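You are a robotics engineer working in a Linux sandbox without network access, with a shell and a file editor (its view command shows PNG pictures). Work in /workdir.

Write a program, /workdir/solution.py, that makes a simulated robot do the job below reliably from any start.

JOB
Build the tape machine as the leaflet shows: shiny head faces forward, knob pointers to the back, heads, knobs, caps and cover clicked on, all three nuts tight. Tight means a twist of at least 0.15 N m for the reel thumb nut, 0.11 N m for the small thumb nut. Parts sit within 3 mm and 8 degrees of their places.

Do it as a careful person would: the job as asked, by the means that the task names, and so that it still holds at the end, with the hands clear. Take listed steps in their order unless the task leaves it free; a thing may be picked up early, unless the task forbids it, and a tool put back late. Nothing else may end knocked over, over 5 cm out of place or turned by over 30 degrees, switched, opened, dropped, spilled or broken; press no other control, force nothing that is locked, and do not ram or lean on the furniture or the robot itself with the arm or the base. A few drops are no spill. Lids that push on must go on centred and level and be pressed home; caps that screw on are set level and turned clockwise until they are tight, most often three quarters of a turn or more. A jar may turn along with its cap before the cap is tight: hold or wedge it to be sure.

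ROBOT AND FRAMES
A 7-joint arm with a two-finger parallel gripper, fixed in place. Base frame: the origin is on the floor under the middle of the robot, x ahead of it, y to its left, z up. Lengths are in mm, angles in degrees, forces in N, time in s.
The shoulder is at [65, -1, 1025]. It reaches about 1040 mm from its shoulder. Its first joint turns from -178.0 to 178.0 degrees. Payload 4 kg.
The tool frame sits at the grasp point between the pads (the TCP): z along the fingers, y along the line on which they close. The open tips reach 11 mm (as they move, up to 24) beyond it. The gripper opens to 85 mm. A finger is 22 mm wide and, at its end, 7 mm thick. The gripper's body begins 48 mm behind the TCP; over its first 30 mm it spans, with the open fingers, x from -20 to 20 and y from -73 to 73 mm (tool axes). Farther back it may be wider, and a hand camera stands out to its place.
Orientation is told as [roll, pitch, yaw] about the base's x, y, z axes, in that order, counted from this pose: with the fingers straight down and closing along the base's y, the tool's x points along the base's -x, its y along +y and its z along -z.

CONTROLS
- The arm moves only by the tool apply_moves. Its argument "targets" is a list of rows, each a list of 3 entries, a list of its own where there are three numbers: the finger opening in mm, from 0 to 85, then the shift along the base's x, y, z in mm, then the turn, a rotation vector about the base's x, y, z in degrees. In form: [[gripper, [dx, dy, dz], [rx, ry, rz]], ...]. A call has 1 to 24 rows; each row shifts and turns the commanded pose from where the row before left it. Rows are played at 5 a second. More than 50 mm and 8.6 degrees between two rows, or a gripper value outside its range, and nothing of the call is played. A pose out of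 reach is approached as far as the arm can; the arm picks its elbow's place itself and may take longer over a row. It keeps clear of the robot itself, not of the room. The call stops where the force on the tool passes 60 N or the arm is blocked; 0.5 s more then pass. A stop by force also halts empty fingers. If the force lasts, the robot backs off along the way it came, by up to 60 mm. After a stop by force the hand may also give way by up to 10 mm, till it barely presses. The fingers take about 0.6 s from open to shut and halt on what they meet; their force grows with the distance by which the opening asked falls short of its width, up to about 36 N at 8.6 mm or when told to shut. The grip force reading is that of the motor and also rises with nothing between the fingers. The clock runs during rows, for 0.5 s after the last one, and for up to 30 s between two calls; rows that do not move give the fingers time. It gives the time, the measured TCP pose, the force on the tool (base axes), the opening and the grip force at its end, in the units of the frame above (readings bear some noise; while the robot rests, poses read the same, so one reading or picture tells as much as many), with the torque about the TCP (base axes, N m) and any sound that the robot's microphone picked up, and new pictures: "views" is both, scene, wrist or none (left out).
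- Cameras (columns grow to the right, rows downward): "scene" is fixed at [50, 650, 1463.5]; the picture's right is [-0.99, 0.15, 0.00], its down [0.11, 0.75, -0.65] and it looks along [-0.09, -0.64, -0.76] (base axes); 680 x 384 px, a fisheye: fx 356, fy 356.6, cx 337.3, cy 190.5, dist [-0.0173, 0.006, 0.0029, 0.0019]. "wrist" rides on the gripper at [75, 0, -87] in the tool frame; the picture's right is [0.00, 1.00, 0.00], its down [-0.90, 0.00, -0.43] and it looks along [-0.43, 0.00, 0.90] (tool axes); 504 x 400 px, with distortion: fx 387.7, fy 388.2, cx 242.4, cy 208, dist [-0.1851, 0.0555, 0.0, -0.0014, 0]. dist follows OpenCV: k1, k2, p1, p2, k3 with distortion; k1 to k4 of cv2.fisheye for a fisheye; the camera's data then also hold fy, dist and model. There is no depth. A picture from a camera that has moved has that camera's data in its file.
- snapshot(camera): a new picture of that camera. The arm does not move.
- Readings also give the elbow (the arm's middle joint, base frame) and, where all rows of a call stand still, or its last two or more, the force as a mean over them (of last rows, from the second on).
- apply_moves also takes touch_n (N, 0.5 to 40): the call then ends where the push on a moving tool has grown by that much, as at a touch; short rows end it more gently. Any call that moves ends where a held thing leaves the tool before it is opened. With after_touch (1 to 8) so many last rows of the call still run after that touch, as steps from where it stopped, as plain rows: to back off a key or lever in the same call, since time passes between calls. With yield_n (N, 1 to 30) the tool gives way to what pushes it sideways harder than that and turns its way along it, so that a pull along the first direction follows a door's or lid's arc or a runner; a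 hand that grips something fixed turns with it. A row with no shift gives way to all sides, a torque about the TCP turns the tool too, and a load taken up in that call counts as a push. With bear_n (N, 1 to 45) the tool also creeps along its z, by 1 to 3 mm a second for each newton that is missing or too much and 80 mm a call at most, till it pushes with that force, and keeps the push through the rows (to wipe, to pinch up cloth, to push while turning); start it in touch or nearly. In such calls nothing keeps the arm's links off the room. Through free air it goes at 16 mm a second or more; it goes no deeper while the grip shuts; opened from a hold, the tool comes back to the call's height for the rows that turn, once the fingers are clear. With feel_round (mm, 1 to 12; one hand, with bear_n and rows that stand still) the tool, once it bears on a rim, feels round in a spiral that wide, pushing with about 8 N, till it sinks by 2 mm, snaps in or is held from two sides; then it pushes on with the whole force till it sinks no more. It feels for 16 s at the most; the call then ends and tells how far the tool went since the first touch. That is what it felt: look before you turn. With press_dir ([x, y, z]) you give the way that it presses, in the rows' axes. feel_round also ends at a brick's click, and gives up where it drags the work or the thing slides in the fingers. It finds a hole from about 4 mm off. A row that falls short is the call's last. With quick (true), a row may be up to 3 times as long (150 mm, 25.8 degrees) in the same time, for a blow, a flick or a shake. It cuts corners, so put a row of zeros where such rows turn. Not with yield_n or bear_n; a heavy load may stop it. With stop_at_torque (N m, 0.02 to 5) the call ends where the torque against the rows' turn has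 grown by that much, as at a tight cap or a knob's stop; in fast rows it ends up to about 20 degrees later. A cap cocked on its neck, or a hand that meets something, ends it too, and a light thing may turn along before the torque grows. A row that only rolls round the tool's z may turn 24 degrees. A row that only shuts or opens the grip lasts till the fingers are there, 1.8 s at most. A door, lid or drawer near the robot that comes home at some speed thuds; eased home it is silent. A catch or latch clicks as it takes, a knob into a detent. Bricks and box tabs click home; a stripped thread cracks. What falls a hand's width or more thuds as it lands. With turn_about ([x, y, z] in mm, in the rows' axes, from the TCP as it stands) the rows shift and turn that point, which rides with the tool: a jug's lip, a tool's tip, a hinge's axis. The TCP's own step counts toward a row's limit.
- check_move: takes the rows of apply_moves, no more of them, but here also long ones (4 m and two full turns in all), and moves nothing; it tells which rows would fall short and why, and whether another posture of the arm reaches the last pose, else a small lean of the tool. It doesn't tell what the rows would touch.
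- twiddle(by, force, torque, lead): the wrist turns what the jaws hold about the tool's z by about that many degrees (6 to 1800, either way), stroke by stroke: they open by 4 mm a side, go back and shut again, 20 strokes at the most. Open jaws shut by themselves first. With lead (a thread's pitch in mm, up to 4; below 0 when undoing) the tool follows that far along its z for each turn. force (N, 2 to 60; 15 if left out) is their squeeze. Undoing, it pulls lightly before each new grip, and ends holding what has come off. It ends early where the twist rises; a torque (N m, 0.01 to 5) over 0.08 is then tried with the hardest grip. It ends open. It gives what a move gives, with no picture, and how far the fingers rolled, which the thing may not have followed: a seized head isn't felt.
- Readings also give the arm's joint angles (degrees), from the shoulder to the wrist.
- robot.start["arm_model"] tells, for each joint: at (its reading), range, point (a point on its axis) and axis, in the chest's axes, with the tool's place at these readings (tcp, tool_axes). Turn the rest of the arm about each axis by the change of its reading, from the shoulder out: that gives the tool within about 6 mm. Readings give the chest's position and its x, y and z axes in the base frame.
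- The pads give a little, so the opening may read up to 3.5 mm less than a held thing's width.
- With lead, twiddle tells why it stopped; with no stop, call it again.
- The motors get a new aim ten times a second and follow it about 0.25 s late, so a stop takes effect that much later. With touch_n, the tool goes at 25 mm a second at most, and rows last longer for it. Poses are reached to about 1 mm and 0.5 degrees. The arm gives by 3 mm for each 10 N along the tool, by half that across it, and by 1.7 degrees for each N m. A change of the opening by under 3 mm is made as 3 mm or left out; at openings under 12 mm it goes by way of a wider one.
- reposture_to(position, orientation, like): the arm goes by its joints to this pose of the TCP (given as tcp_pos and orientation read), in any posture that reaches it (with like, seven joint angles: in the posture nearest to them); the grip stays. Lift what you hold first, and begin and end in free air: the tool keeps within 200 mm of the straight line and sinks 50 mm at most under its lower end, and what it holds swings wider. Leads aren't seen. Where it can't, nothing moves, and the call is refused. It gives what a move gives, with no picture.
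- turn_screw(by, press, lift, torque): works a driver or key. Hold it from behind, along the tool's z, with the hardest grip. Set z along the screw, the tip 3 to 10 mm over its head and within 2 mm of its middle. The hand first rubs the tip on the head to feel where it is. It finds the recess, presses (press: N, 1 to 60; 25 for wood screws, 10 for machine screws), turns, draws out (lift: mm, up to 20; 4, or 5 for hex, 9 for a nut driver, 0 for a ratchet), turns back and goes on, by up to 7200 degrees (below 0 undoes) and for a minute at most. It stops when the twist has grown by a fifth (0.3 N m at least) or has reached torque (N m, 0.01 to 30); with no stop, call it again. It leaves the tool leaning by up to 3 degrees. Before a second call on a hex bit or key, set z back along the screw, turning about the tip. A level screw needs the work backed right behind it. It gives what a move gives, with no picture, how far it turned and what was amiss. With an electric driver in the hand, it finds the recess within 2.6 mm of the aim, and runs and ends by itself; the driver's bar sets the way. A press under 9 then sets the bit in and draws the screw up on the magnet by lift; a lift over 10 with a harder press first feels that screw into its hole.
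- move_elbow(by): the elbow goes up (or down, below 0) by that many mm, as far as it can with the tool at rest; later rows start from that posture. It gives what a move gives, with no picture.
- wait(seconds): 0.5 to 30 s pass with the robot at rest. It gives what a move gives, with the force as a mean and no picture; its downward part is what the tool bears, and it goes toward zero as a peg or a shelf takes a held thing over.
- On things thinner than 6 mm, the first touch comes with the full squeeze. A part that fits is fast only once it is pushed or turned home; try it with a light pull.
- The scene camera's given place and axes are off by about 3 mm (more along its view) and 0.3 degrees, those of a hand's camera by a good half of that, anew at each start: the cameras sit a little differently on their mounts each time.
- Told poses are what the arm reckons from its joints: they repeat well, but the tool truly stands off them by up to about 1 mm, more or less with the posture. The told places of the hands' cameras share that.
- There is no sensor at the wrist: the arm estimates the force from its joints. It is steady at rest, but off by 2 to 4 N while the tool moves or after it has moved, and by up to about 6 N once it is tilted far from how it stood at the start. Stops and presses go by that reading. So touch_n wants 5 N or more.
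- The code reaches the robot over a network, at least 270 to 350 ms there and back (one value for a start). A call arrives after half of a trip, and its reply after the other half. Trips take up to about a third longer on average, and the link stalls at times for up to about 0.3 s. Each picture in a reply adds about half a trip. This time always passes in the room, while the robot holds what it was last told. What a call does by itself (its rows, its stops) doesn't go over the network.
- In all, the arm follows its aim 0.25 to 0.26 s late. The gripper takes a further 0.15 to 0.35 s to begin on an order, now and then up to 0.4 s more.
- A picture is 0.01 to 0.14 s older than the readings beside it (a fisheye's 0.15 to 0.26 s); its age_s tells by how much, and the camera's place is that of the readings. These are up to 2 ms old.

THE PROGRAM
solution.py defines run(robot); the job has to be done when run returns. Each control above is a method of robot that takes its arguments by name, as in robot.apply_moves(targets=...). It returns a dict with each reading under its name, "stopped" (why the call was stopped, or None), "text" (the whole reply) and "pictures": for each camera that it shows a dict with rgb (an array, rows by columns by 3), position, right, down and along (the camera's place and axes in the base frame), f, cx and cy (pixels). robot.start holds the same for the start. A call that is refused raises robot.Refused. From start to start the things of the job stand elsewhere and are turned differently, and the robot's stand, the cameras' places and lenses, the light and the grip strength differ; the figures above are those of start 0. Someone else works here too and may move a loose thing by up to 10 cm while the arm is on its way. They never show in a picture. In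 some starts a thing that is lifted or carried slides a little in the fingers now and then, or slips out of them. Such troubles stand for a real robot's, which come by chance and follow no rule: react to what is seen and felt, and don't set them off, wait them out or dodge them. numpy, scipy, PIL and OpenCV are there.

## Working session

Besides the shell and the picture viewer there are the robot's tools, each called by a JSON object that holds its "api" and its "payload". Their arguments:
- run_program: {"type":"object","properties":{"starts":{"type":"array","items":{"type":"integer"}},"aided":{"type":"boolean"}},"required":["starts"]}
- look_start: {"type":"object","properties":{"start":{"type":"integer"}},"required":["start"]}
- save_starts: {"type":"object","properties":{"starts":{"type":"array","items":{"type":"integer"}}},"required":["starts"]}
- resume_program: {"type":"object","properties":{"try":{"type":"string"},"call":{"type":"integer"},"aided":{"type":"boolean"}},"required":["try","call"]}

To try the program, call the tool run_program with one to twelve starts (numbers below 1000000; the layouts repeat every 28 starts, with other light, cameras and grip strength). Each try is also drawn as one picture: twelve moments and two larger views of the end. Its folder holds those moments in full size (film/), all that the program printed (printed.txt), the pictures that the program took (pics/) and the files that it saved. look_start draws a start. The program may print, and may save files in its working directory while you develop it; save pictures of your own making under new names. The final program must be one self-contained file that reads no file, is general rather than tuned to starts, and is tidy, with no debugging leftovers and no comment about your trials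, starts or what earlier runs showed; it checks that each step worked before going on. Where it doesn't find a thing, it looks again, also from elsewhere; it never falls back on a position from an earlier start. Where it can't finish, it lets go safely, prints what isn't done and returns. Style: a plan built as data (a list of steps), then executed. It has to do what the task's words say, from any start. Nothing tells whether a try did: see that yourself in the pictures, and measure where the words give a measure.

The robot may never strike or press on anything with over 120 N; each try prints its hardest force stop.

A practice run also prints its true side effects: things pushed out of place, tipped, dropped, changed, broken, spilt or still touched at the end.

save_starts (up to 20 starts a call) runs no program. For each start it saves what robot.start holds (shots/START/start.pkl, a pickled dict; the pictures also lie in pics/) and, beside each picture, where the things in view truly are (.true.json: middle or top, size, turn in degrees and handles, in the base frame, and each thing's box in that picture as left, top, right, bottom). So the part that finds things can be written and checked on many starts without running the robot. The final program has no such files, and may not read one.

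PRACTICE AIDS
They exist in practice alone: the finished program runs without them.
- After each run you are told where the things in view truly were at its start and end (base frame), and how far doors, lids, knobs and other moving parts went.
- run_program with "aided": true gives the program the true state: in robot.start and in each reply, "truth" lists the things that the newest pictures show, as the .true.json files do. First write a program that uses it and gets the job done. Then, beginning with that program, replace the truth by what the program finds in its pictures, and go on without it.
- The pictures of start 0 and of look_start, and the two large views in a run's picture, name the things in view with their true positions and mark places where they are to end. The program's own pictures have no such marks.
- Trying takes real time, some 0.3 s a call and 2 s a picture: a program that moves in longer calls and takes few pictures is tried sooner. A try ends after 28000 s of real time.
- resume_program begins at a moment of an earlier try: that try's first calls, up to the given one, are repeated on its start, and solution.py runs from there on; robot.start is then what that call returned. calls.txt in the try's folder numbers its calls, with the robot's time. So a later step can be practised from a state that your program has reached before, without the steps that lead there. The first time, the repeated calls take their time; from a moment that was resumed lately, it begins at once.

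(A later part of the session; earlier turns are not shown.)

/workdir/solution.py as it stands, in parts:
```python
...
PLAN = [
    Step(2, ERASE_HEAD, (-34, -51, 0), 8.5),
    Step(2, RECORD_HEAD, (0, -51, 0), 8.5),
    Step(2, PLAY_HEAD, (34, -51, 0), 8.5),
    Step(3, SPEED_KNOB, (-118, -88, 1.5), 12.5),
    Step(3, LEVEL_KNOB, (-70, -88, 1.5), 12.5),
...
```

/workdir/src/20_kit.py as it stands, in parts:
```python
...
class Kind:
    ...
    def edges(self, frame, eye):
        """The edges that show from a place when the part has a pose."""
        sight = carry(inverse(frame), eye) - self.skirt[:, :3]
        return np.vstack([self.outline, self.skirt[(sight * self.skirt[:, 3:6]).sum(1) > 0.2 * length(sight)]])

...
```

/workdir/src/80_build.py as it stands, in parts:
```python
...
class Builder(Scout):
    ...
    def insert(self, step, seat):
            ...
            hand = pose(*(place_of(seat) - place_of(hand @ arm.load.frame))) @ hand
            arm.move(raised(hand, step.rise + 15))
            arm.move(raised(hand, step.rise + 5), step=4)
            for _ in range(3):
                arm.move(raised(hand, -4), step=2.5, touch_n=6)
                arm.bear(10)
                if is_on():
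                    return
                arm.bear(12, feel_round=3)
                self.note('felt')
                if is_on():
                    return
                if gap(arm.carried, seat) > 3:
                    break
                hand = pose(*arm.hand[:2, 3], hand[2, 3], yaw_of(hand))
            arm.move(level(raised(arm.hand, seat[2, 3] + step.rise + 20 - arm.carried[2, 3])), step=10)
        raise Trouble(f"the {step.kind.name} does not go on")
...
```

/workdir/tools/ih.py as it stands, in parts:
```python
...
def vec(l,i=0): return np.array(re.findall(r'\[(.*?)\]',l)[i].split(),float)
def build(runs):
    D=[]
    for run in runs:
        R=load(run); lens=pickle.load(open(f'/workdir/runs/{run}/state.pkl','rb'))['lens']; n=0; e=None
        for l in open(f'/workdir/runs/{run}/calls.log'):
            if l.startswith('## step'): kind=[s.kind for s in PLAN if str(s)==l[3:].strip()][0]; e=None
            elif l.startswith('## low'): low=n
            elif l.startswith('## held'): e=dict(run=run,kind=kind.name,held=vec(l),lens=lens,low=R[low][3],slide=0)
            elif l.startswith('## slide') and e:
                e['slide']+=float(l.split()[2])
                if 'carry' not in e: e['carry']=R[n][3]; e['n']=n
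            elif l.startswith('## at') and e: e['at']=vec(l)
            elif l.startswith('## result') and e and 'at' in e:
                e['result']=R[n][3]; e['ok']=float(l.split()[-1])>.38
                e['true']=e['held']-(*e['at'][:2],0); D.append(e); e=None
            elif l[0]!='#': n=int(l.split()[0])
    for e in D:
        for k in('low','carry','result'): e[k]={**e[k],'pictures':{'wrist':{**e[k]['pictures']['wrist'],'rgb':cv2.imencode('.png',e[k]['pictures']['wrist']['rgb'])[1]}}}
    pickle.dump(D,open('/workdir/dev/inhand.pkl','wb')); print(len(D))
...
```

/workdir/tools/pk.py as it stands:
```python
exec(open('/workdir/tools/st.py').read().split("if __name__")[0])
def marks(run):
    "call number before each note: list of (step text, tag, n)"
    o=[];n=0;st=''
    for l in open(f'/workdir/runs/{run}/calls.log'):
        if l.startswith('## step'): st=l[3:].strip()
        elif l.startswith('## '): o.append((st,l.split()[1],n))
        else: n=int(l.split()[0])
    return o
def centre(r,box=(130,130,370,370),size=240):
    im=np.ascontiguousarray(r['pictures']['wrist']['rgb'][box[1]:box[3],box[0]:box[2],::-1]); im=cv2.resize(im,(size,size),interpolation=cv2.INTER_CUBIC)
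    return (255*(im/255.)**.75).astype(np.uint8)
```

```bash
cd /workdir
cat > /tmp/q.py <<'E'
exec(open('/workdir/tools/ih.py').read())
from collections import defaultdict
T=defaultdict(list); tx=defaultdict(int)
for k in range(2801,2813):
    run=f'017_start{k}'; e=None
    for l in open(f'/workdir/runs/{run}/calls.log'):
        if l.startswith('## step'): kind=[s.kind for s in PLAN if str(s)==l[3:].strip()][0]
        elif l.startswith('## held'): s=0; e=[]
        elif l.startswith('## slide'): s+=float(l.split()[2])
        elif l.startswith('## at'): e.append('%.1f'%(vec(l)[2]+s))
        elif l.startswith('## felt'): e.append('f')
        elif l.startswith('## in grip'): e.append('g%.1f%s'%(vec(l)[2]+s,'!'*('True' in l)))
        elif l.startswith('## press'): e.append('p%.1f%s'%(float(l.split()[2]),'!'*('True' in l)))
        elif l.startswith('## result') or (l.startswith('## TROUBLE') and 'home' in l): T[kind.name.split()[-1]].append(' '.join(e))
        elif 'feel_round' in l: tx[re.sub(r'-?[\d.]+','#',l.split(' ff')[1])[:260]]+=1
for k,v in T.items(): print(k,':',' | '.join(v))
for k,v in tx.items(): print(v,k.strip())
E
python3 /tmp/q.py
```

```text
head : 7.8 f 4.0 g-0.1! p-0.6! | 6.4 g3.9 p1.6 | 5.6 g-0.3! p-0.7! | 6.3 f 4.1 g0.6! p0.4! | 5.6 g-0.1! p-0.1! | 4.3 g-0.2! p0.0! | 5.9 g-0.2! p-0.1! | 4.5 g-0.0! p-0.2! | 5.9 g-0.6! p-0.1! | 5.4 g-0.3! p-0.0! | 5.6 g-0.6! p0.2! | 5.6 g0.0! p0.1! | 4.4 g-0.3! p0.1! | 5.1 g0.9! p1.0! | 5.5 g-0.7! p-0.3! | 5.8 g-0.2! p-0.3! | 6.1 g0.0! p0.3! | 4.2 g-0.1! p-0.2! | 3.9 g-0.3! p-0.4! | 4.1 g-0.2! p-0.4! | 8.0 f 5.6 g0.0! p0.2! | 5.7 g-0.1! p0.0! | 7.7 g7.7 p-14.1 | 6.1 g0.0! p-0.2! | 4.5 g0.0! p-0.1! | 4.6 g-0.3! p-0.2! | 6.1 g-0.1! p0.1! | 5.5 g-0.1! p-0.0! | 6.6 g4.1 p1.9 | 5.7 g-0.3! p-0.2! | 8.8 g7.7 p-12.1 | 19.4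 f 17.8 17.6 f 17.5 11.2 f 4.2 g-1.0! p-0.1! | 5.9 g-0.5! p0.2! | 5.7 g-0.3! p0.3! | 4.3 g-0.3! p0.2!
knob : 10.3 g6.9 p-0.8! | 10.3 g7.8 p-0.8! | 1.5 g0.5! p0.0! | 1.1 g0.1! p0.0! | 10.4 g9.8 p0.1! | 10.4 f 1.4 g-0.3! p0.2! | 9.8 f 1.3 g-0.4 p0.1! | 1.1 g-0.2! p0.3! | 9.6 f -0.1 g-0.1! p0.2! | 1.0 g-0.2! p0.1! | 10.2 f 1.1 g-0.4! p0.1! | 10.1 f 1.1 g0.3 p-0.2! | 10.7 f 1.4 g0.9 p0.4! | 10.3 f 1.2 g0.6 p0.3! | 9.6 f 1.2 g-0.1! p0.2! | 10.3 f 1.2 g1.0 p0.2! | 10.7 g9.7 p0.3! | 9.7 f 1.5 g0.2! p-0.1! | 1.8 g1.6 p0.1! | 2.2 g0.9 p0.3! | 9.6 f 0.1 g0.1! p0.3!
roller : 0.1 | -0.0 | -0.1 | 0.7 | 0.0 | 0.0 | 0.0 | 0.2 | 0.0 | 0.4 | 25.1 f 0.1 | 18.4 f -0.3 | -0.2 | -0.2 | 0.1 | 25.7 f -0.3 | 0.4 | 0.3 | 17.7 f 0.1 | 0.0 | 18.4 f -0.1 | 26.0 f -0.2 | 0.2 | 18.5 f 0.0 | 8.4 f 0.2 | 0.0 | -0.1 | 26.0 f -0.2 | 25.9 f -0.1 | 20.0 f 18.1 18.4 f -0.1 | 17.9 f 0.1 | 0.3 | 0.1 | -0.2 | 10.4 f 0.1 | 17.5 f -0.9
nut : 6.6 p-0.1 | 5.9 p-0.7 | 9.3 f 5.2 p-0.9 | 6.9 p1.0 | 6.0 p-0.2 | 5.8 p-0.1 | 7.0 p0.6 | 5.9 p-0.2 | 5.7 p-0.1 | 6.4 p0.8 | 6.1 p-0.0 | 5.9 p-0.1 | 6.3 p0.7 | 5.8 p-0.1 | 6.3 p0.2 | 6.6 p0.3 | 6.4 p-0.7 | 12.1 f 7.6 7.6 f 7.4 p-0.6 | 6.5 p0.5 | 8.1 f 7.2 p-0.3 | 9.6 f 5.3 p-0.3 | 6.8 p0.9 | 5.8 p0.2 | 6.1 p0.2 | 6.5 p0.7 | 6.0 p-0.1 | 5.9 p-0.4 | 10.2 f 5.4 p0.3 | 9.8 f 4.9 p0.1 | 6.7 p0.7 | 5.9 p-0.3 | 9.8 f 5.6 p-0.3 | 6.6 p0.9 | 5.7 p0.1 | 5.7 p-0.1
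cap : 0.8 g-0.3! p-1.4! | 6.7 g-0.4 p2.2 | -0.3 g-0.3! p-0.4! | 0.6 g0.3 p-0.6! | 7.0 g-0.1 p-0.6! | 0.4 g-0.6! p-0.7! | 0.7 g-1.1! p-0.6! | 6.7 f -0.7 g-0.7! p-0.7! | 0.7 g0.5 p-0.4! | 0.6 g-0.3! p-0.4! | 0.8 g0.7 p-0.7! | 0.9 g-0.3! p-0.7! | 0.1 g-0.7! p-0.8! | 6.8 g-1.7! p-0.9! | 0.6 g-0.5! p-0.2! | 0.5 g0.3 p-0.4! | 0.3 g-0.5! p-0.5! | 6.6 f 0.6 g-0.9! p-0.4! | 7.0 g-0.6! p-0.3! | 6.6 g6.6 p-5.0 | 1.1 g-0.2! p-0.9! | 1.7 g-0.2! p-0.8! | 0.6 g-0.7! p-0.1! | 0.5 g-0.8! p-0.4!
cover : 1.4 g0.2! p0.3! | 1.4 g0.0! p1.2! | 1.2 g0.1! p1.0! | 1.0 g0.4! p1.1! | 1.2 g0.8 p1.3! | 1.0 g-0.1! p1.1! | 0.6 g-0.2! p1.4! | 1.0 g0.1! p1.1! | 1.2 g0.1! p1.5! | 1.3 g0.1! p1.7!
platter : 0.1 | 0.1 | 0.0 | 0.2 | -0.2 | 0.0 | 4.3 | -0.2 | -0.2 | -0.2 | 0.2 | 0.1 | -0.2 | 32.3 f -0.6 | 0.0 | 32.6 f -0.4 | -0.1 | 32.2 f -0.0 | -0.0 | 32.7 f -0.1 | 0.1 | -0.4 | -0.4
reel : 22.7 f -0.7 | 0.1 | 0.1 | 22.6 f -0.1 | 0.0 | 0.1 | -0.1 | -0.3 | -0.3 | 0.1 | 0.4 | 23.2 f 0.4 22.9 f 0.4 | -0.5 | 22.8 f 0.0 | -0.2 | -0.3 | -0.3 | -0.3 | 22.6 f -0.4 | 22.6 f -0.1 | -0.2 | -0.4
45 # the tool went since the first touch: [#,#,#] | stopped in row #: it sank and bears again,or is held from two sides; the commanded pose is now the measured one
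5 # the tool went since the first touch: [#,#,#]
3 # the tool went since the first touch: [#,#,#] | heard: snap | stopped in row #: it sank and bears again,or is held from two sides; the commanded pose is now the measured one
```

```bash
cd /workdir; ls; wc -l src/*.py dev/*.py tools/*
```

```text
__pycache__
dev
mk.sh
pics
runs
shots
solution.py
src
start0
tools
v
   148 src/10_head.py
   172 src/20_kit.py
   276 src/30_view.py
   185 src/50_arm.py
   120 src/60_bench.py
   110 src/70_scout.py
   355 src/80_build.py
    27 dev/base.py
    19 dev/e1.py
    62 dev/e2.py
    15 dev/e3.py
    24 dev/e4.py
     7 dev/e5.py
    13 dev/e6.py
     7 dev/e7.py
    31 dev/e8.py
    27 dev/rec.py
    17 tools/cam.py
    17 tools/chk.py
    11 tools/dat.py
     9 tools/ed.py
    40 tools/geo1.py
    58 tools/geo2.py
    39 tools/geo3.py
    26 tools/ih.py
    23 tools/lay.py
    21 tools/ld.py
     6 tools/lg.py
     2 tools/mon.sh
    16 tools/mont.py
     3 tools/nt.sh
    12 tools/pk.py
    11 tools/prep.py
    14 tools/q.py
    14 tools/rp.py
     3 tools/seg.sh
    37 tools/st.py
     7 tools/stats.py
     8 tools/sv.py
    22 tools/t1.py
    14 tools/t2.py
    18 tools/v1.py
  2046 total
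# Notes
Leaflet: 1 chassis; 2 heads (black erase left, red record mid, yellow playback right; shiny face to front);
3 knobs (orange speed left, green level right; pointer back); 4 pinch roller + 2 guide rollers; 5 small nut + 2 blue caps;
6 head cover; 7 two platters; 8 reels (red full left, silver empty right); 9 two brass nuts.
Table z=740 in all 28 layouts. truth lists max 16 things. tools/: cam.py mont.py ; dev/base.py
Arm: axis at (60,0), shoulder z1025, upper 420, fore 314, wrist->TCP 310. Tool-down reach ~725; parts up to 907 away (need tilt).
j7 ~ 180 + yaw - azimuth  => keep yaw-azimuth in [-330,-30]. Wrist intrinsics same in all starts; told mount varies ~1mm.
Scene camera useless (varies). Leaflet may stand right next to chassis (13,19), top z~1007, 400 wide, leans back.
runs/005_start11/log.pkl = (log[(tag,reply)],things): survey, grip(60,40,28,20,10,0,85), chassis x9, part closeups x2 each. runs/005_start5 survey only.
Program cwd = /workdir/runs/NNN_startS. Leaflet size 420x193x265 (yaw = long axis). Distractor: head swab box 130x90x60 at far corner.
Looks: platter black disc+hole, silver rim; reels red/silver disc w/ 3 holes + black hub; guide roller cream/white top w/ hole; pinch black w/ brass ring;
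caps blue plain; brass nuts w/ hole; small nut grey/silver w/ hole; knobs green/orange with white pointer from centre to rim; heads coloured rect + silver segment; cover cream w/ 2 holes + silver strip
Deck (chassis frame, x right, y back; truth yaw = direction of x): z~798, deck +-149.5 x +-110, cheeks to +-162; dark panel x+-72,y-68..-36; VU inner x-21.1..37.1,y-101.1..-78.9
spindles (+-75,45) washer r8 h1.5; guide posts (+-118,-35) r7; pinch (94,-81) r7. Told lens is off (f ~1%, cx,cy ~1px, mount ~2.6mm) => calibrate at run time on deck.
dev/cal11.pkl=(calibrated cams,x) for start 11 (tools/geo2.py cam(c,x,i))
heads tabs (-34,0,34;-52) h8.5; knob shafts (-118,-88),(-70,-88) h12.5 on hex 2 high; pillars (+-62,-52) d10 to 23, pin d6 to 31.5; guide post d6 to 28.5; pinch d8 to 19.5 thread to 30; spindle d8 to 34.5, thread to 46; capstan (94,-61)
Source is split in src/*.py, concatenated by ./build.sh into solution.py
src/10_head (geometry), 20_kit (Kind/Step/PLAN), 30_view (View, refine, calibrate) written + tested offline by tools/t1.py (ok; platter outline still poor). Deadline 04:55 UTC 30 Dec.
```

```bash
cd /workdir; cat src/10_head.py src/20_kit.py
```

```text
"""Builds the tape machine from its kit, in the order of the leaflet.

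Lengths are in mm, angles in degrees, forces in N. A pose is a 4 x 4 matrix.
The hand's frame sits at the TCP: z points back along the fingers, y along the
line on which they close, and the hand camera stands on its -x side.
The deck's frame sits in the middle of the chassis' top: x right, y to the back.
A part's frame sits in the middle of its foot.
"""
from copy import copy
from dataclasses import dataclass, field, replace

import cv2
import numpy as np
from scipy.ndimage import gaussian_filter1d
from scipy.optimize import least_squares
from scipy.spatial import KDTree
from scipy.spatial.transform import Rotation


# ---------------------------------------------------------------- geometry

def pose(x=0.0, y=0.0, z=0.0, yaw=0.0, pitch=0.0, roll=0.0):
    matrix = np.eye(4)
    matrix[:3, :3] = Rotation.from_euler("xyz", [roll, pitch, yaw], degrees=True).as_matrix()
    matrix[:3, 3] = x, y, z
    return matrix


def place_of(frame):
    return frame[:3, 3]


def yaw_of(frame):
    return np.degrees(np.arctan2(-frame[0, 1], frame[1, 1]))


def inverse(frame):
    return np.linalg.inv(frame)


def carry(frame, points):
    """Takes points given in a frame into that frame's parent."""
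    return np.asarray(points, float) @ frame[:3, :3].T + frame[:3, 3]


def raised(frame, height):
    return pose(z=height) @ frame


def wrap(angle):
    return (angle + 180.0) % 360.0 - 180.0


def length(vectors):
    return np.linalg.norm(vectors, axis=-1)


def gap(a, b):
    """The level distance between two poses."""
    return length(a[:2, 3] - b[:2, 3])


def turn_between(a, b):
    return Rotation.from_matrix(b[:3, :3] @ a[:3, :3].T).as_rotvec(degrees=True)


def grid(*axes):
    return np.stack(np.meshgrid(*axes, indexing="ij"), -1).reshape(-1, len(axes)).astype(float)


def span(half, step):
    count = int(round(half / step))
    return np.arange(-count, count + 1) * step


# An outline has a row for each of its points: the place, the outward normal,
# and how the colour inside differs from that outside.
ANY = (0.0, 0.0, 0.0)
LIGHTER = (0.58, 0.58, 0.58)
DARKER = (-0.58, -0.58, -0.58)
YELLOWER = (0.56, 0.24, -0.8)
BLUER = (-0.7, 0.0, 0.7)


def circle(radius, z, tint=ANY, x=0.0, y=0.0, count=36):
    angle = np.arange(count) * 2 * np.pi / count
    normal = np.c_[np.cos(angle), np.sin(angle), np.zeros(count)]
    return np.c_[normal * radius + (x, y, z), normal, np.tile(tint, (count, 1))]


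def rectangle(left, right, front, back, z, tint=ANY, step=1.5):
    corners = np.array([(left, front, z), (right, front, z), (right, back, z), (left, back, z)], float)
    sides = []
    for a, b in zip(corners, np.roll(corners, -1, 0)):
        count = max(1, int(length(b - a) / step) - 1)
        points = np.linspace(a, b, count + 2)[1:-1]
        normal = np.cross(b - a, (0, 0, 1)) / length(b - a)
        sides.append(np.c_[points, np.tile([*normal, *tint], (count, 1))])
    return np.vstack(sides)


# A tone is the logarithm of red over green, of blue over green and of the brightness, each less that
# of the bench's top close by. A paint is its tone, its tone with a sheen on it, and how far they may be off.
BARE = ((0, 0, -0.6), (0, 0, 0.1), (0.07, 0.08, 0.4))
BLACK = ((0.22, 0.1, -0.8), (0.19, 0.15, -0.25), (0.11, 0.14, 0.35))
HOLE = ((0.3, -0.5, -1.8), (0.25, 0, -0.4), (0.4, 0.7, 0.5))
STEEL = ((0.23, 0.07, 0.2), (0.17, 0.14, 0.85), (0.1, 0.12, 0.35))
WHITE = ((0.23, 0.09, 0.75), (0.14, 0.17, 1.0), (0.13, 0.12, 0.35))
CREAM = ((0.24, 0.03, 0.55), (0.2, 0.09, 0.9), (0.09, 0.12, 0.35))
BRASS = ((0.44, -0.62, -0.15), (0.38, -0.5, 0.55), (0.1, 0.2, 0.4))
DULL_BRASS = ((0.34, -0.3, -0.3), (0.42, -0.55, 0.3), (0.13, 0.25, 0.45))
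YELLOW = ((0.4, -1.1, 0.2), (0.35, -0.55, 0.5), (0.1, 0.22, 0.45))
ORANGE = ((0.73, -0.6, 0.1), (0.6, -0.25, 0.42), (0.12, 0.18, 0.45))
RED = ((1.2, 0.0, -0.15), (0.8, 0.07, 0.25), (0.22, 0.2, 0.45))
DEEP_RED = ((1.5, -0.27, -0.6), (0.8, 0.05, 0.1), (0.3, 0.25, 0.45))
GREEN = ((-0.15, -0.18, -0.05), (-0.11, -0.13, 0.15), (0.07, 0.08, 0.4))
BLUE = ((-0.3, 0.74, -0.05), (-0.07, 0.52, 0.35), (0.16, 0.18, 0.5))
SLATE = ((0.05, 0.23, 0.1), (0.05, 0.22, 0.7), (0.08, 0.08, 0.4))
WOOD = ((0.56, -0.23, -0.1), (0.45, -0.1, 0.3), (0.15, 0.15, 0.5))
DIAL = ((0.25, -0.12, 0.55), (0.24, -0.08, 0.95), (0.12, 0.15, 0.4))


@dataclass
class Look:
    """How a thing looks from above, at a height over its foot."""
    height: float
    step: float     # the grain at which it is sought
    face: tuple     # a paint and the points that show it
    rim: np.ndarray    # points just beyond it, where its ground shows
    marks: tuple = ()  # more paints with their points

    def patches(self, ground):
        """Each paint with its points, and the share of the score that is left if it is not there."""
        return [(*self.face, 0.0), (ground, self.rim, 0.05)] + [(*mark, 0.3) for mark in self.marks]


def rings(*radii):
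    return np.vstack([circle(radius, 0, count=24)[:, :2] for radius in radii])


def border(x, y):
    return rectangle(-x, x, -y, y, 0, step=4.0)[:, :2]


def patch(half_x, half_y, step, x=0.0, y=0.0):
    return grid(span(half_x, step), span(half_y, step)) + (x, y)


# ---------------------------------------------------------------- the kit

BENCH_Z = 740.0
DECK_Z = BENCH_Z + 58.0


@dataclass(eq=False)
class Kind:
    name: str
    count: int
    size: tuple            # along its x, y and z
    look: Look
    outline: np.ndarray    # the edges that show from above
    skirt: np.ndarray      # its lower edges, which show from their own side
    fit: str               # "loose", "click" or "screw"
    symmetry: int = 0      # the turn after which it is the same again; 0 if round
    flats: tuple = ()      # the turns of the hand that grip it; any if empty
    hub: tuple = ()        # width and foot height of what is gripped, if not the whole part
    torque: float = 0.0
    middle: float = 0.0    # how far along y its middle lies from its bore

    @property
    def height(self):
        return self.size[2]

    @property
    def radius(self):
        return max(self.size[:2]) / 2

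    @property
    def wall(self):
        """The height of what the fingers can grip."""
        return self.height - (self.hub[1] if self.hub else 0.0)

    def width(self, turn=0.0):
        """What the fingers span when the hand is turned so against the part."""
        if self.hub:
            return self.hub[0]
        return self.size[1] if abs(np.cos(np.radians(turn))) > 0.7 else self.size[0]

    def hold(self, turn, lean=0.0, roll=0.0):
        """The hand's pose in the part's frame when it grips it, turned, leaned and rolled so."""
        foot, wall, width = self.height - self.wall, self.wall, self.width(turn)
        sine, cosine = np.sin(np.radians(lean)), np.cos(np.radians(lean))
        corner = 11 * cosine - min(11 * cosine, 0.25 * wall * cosine / max(abs(sine), 1e-6))
        tips = max(4.0 if self.fit == "screw" else 2.0, 1 + (width / 2 + 11) * abs(np.sin(np.radians(roll))))
        return (pose(0, self.middle, foot + tips + 11 * abs(sine), turn)
                @ pose(x=-np.sign(lean) * corner, pitch=lean, roll=roll) @ pose(z=tip_depth(width)))

    def edges(self, frame, eye):
        """The edges that show from a place when the part has a pose."""
        sight = carry(inverse(frame), eye) - self.skirt[:, :3]
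        return np.vstack([self.outline, self.skirt[(sight * self.skirt[:, 3:6]).sum(1) > 0.2 * length(sight)]])

    def body(self):
        """Points on the part's upper and lower rims."""
        x, y = self.size[0] / 2, self.size[1] / 2
        if self.flats:
            rims = [rectangle(-x, x, self.middle - y, self.middle + y, z, step=2.0) for z in (0, self.height)]
        elif self.hub:
            rims = [circle(x, 0), circle(x, self.hub[1], count=72), circle(self.hub[0] / 2, self.height)]
        else:
            rims = [circle(x, 0), circle(x, self.height)]
        return np.vstack(rims)[:, :3]


def head(name, paint):
    arc = circle(1, 0, count=24)[15:22]
    arc[:, :3], arc[:, 3:5] = arc[:, :3] * (8.9, 5.1, 0) + (0, -6.9, 19.5), arc[:, 3:5] * (0.7, 1)
    look = Look(20, 1.5, (paint, patch(6, 4, 2)), rings(16), [(STEEL, patch(4, 0, 2, y=-9.3))])
    outline = np.vstack([rectangle(-8.8, 8.8, -6.8, 6.8, 20.0), arc])
    skirt = rectangle(-8.8, 8.8, -6.8, 6.8, 0, step=1.0)
    return Kind(name, 1, (18, 19, 20), look, outline, skirt[skirt[:, 4] >= 0], "click", 360, (0, 90, 180, 270), middle=-2.5)


def knob(name, paint):
    look = Look(18, 1.5, (paint, rings(5, 7.5)), rings(15), [(WHITE, patch(0, 3, 1.5, y=5.5))])
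    outline = np.vstack([circle(10.0, 18.0), rectangle(-1.3, 1.3, 0, 10.6, 18.4, LIGHTER, 1.0)])
    return Kind(name, 1, (22, 22, 18), look, outline, circle(11, 0), "click", 360)


def reel(name, paint):
    look = Look(12.4, 3.0, (paint, rings(42, 46)), rings(57), [(BLACK, rings(8))])
    outline = np.vstack([circle(50.2, 12.4, count=60), circle(14.6, 24.0, count=24)])
    return Kind(name, 1, (100, 100, 24), look, outline, circle(50, 0), "loose", hub=(30, 14))


def ring(name, count, width, height, paint, fit, torque=0.0):
    radius = width / 2
    look = Look(height, 1.5, (paint, rings(6, radius - 2.5)), rings(radius + 4), [(HOLE, rings(1))])
    outline = np.vstack([circle(radius, height), circle(3.25, height, DARKER, count=20)])
    return Kind(name, count, (width, width, height), look, outline, circle(radius, 3 if torque else 2), fit, torque=torque)


ERASE_HEAD = head("erase head", BLACK)
RECORD_HEAD = head("record head", RED)
PLAY_HEAD = head("playback head", YELLOW)
SPEED_KNOB = knob("speed knob", ORANGE)
LEVEL_KNOB = knob("level knob", GREEN)
GUIDE_ROLLER = ring("guide roller", 2, 23.0, 18, WHITE, "loose")
PINCH_ROLLER = Kind(
    "rubber pinch roller", 1, (28, 28, 18), Look(18, 1.5, (BLACK, rings(9.5, 12)), rings(18), [(DULL_BRASS, rings(5.5))]),
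    np.vstack([circle(13.8, 17.7), circle(6.5, 18.3, LIGHTER, count=24), circle(4.3, 18.3, DARKER, count=20)]),
    circle(13.8, 0), "loose")
SMALL_NUT = ring("small thumb nut", 1, 22.2, 13, STEEL, "screw", torque=0.11)
CAP = Kind("roller cap", 2, (18, 18, 12), Look(12, 1.5, (BLUE, rings(3, 6)), rings(13)),
           circle(7.9, 12), circle(9, 0), "click")
COVER = Kind(
    "head cover", 1, (142, 28, 10), Look(10, 3.0, (CREAM, border(68, 10)), border(78, 21)),
    np.vstack([rectangle(-71, 71, -14, 14, 10, LIGHTER, 4.0)]
              + [circle(3.3, 10, DARKER, x, count=16) for x in (-62, 62)]),
    rectangle(-71, 71, -14, 14, 0, step=4.0), "click", 180, (0, 180))
PLATTER = Kind("reel platter", 2, (56, 56, 10), Look(10, 2.0, (BLACK, rings(10, 17, 23)), rings(33)),
               np.vstack([circle(26.3, 9.6, DARKER, count=48), circle(4.2, 9.6, count=16)]),
               circle(27.6, 0), "loose")
FULL_REEL = reel("full reel", DEEP_RED)
EMPTY_REEL = reel("empty reel", STEEL)
REEL_NUT = ring("reel thumb nut", 2, 26.4, 15, BRASS, "screw", torque=0.15)


@dataclass(eq=False)
class Step:
    panel: int       # the number of its picture in the leaflet
    kind: Kind
    seat: tuple      # where the part's foot ends, in the deck's frame
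    entry: float     # the height of the tip of the post that it goes on

    @property
    def rise(self):
        return self.entry - self.seat[2]

    def __str__(self):
        side = "" if self.kind.count == 1 else "left " if self.seat[0] < 0 else "right "
        return f"step {self.panel}, {side}{self.kind.name}"


PLAN = [
    Step(2, ERASE_HEAD, (-34, -51, 0), 8.5),
    Step(2, RECORD_HEAD, (0, -51, 0), 8.5),
    Step(2, PLAY_HEAD, (34, -51, 0), 8.5),
    Step(3, SPEED_KNOB, (-118, -88, 1.5), 12.5),
    Step(3, LEVEL_KNOB, (-70, -88, 1.5), 12.5),
    Step(4, GUIDE_ROLLER, (-118, -35, 2), 29),
    Step(4, GUIDE_ROLLER, (118, -35, 2), 29),
    Step(4, PINCH_ROLLER, (94, -81, 2), 30),
    Step(5, SMALL_NUT, (94, -81, 20), 30),
    Step(5, CAP, (-118, -35, 21), 29),
    Step(5, CAP, (118, -35, 21), 29),
    Step(6, COVER, (0, -52, 24), 32),
    Step(7, PLATTER, (-75, 45, 2), 46),
    Step(7, PLATTER, (75, 45, 2), 46),
    Step(8, FULL_REEL, (-75, 45, 12), 46),
    Step(8, EMPTY_REEL, (75, 45, 12), 46),
    Step(9, REEL_NUT, (-75, 45, 36), 46),
    Step(9, REEL_NUT, (75, 45, 36), 46),
]
KINDS = list(dict.fromkeys(step.kind for step in PLAN))

# What stands on the bare deck: x, y, radius and height.
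POSTS = [(-75, 45, 4, 46), (75, 45, 4, 46), (-118, -35, 3, 29), (118, -35, 3, 29), (94, -81, 4, 30),
         (94, -61, 3, 22), (-62, -52, 5, 32), (62, -52, 5, 32), (-118, -88, 3, 12.5), (-70, -88, 3, 12.5),
         (-34, -52, 4, 8.5), (0, -52, 4, 8.5), (34, -52, 4, 8.5)]
WASHERS = [(-75, 45, 7.9), (75, 45, 7.9), (-118, -35, 6.9), (118, -35, 6.9), (94, -81, 6.9)]
DECK_OUTLINE = np.vstack(
    [rectangle(-149.2, 149.2, -109.6, 109.6, 0, LIGHTER, 10.0),
     rectangle(-72.1, 72.1, -68.1, -35.9, 0, DARKER, 5.0),
     rectangle(-21.1, 37.1, -101.1, -78.9, 0, LIGHTER, 3.0)]
    + [circle(radius, 1.7, YELLOWER, x, y, 16) for x, y, radius in WASHERS])
DECK_LOOK = Look(0, 5.0, (SLATE, np.vstack([border(140, 100), border(100, 60)])), border(178, 128),
                 [(WOOD, grid([-156, 156], span(100, 10))), (DIAL, patch(24, 6, 6, 8, -90))])
```

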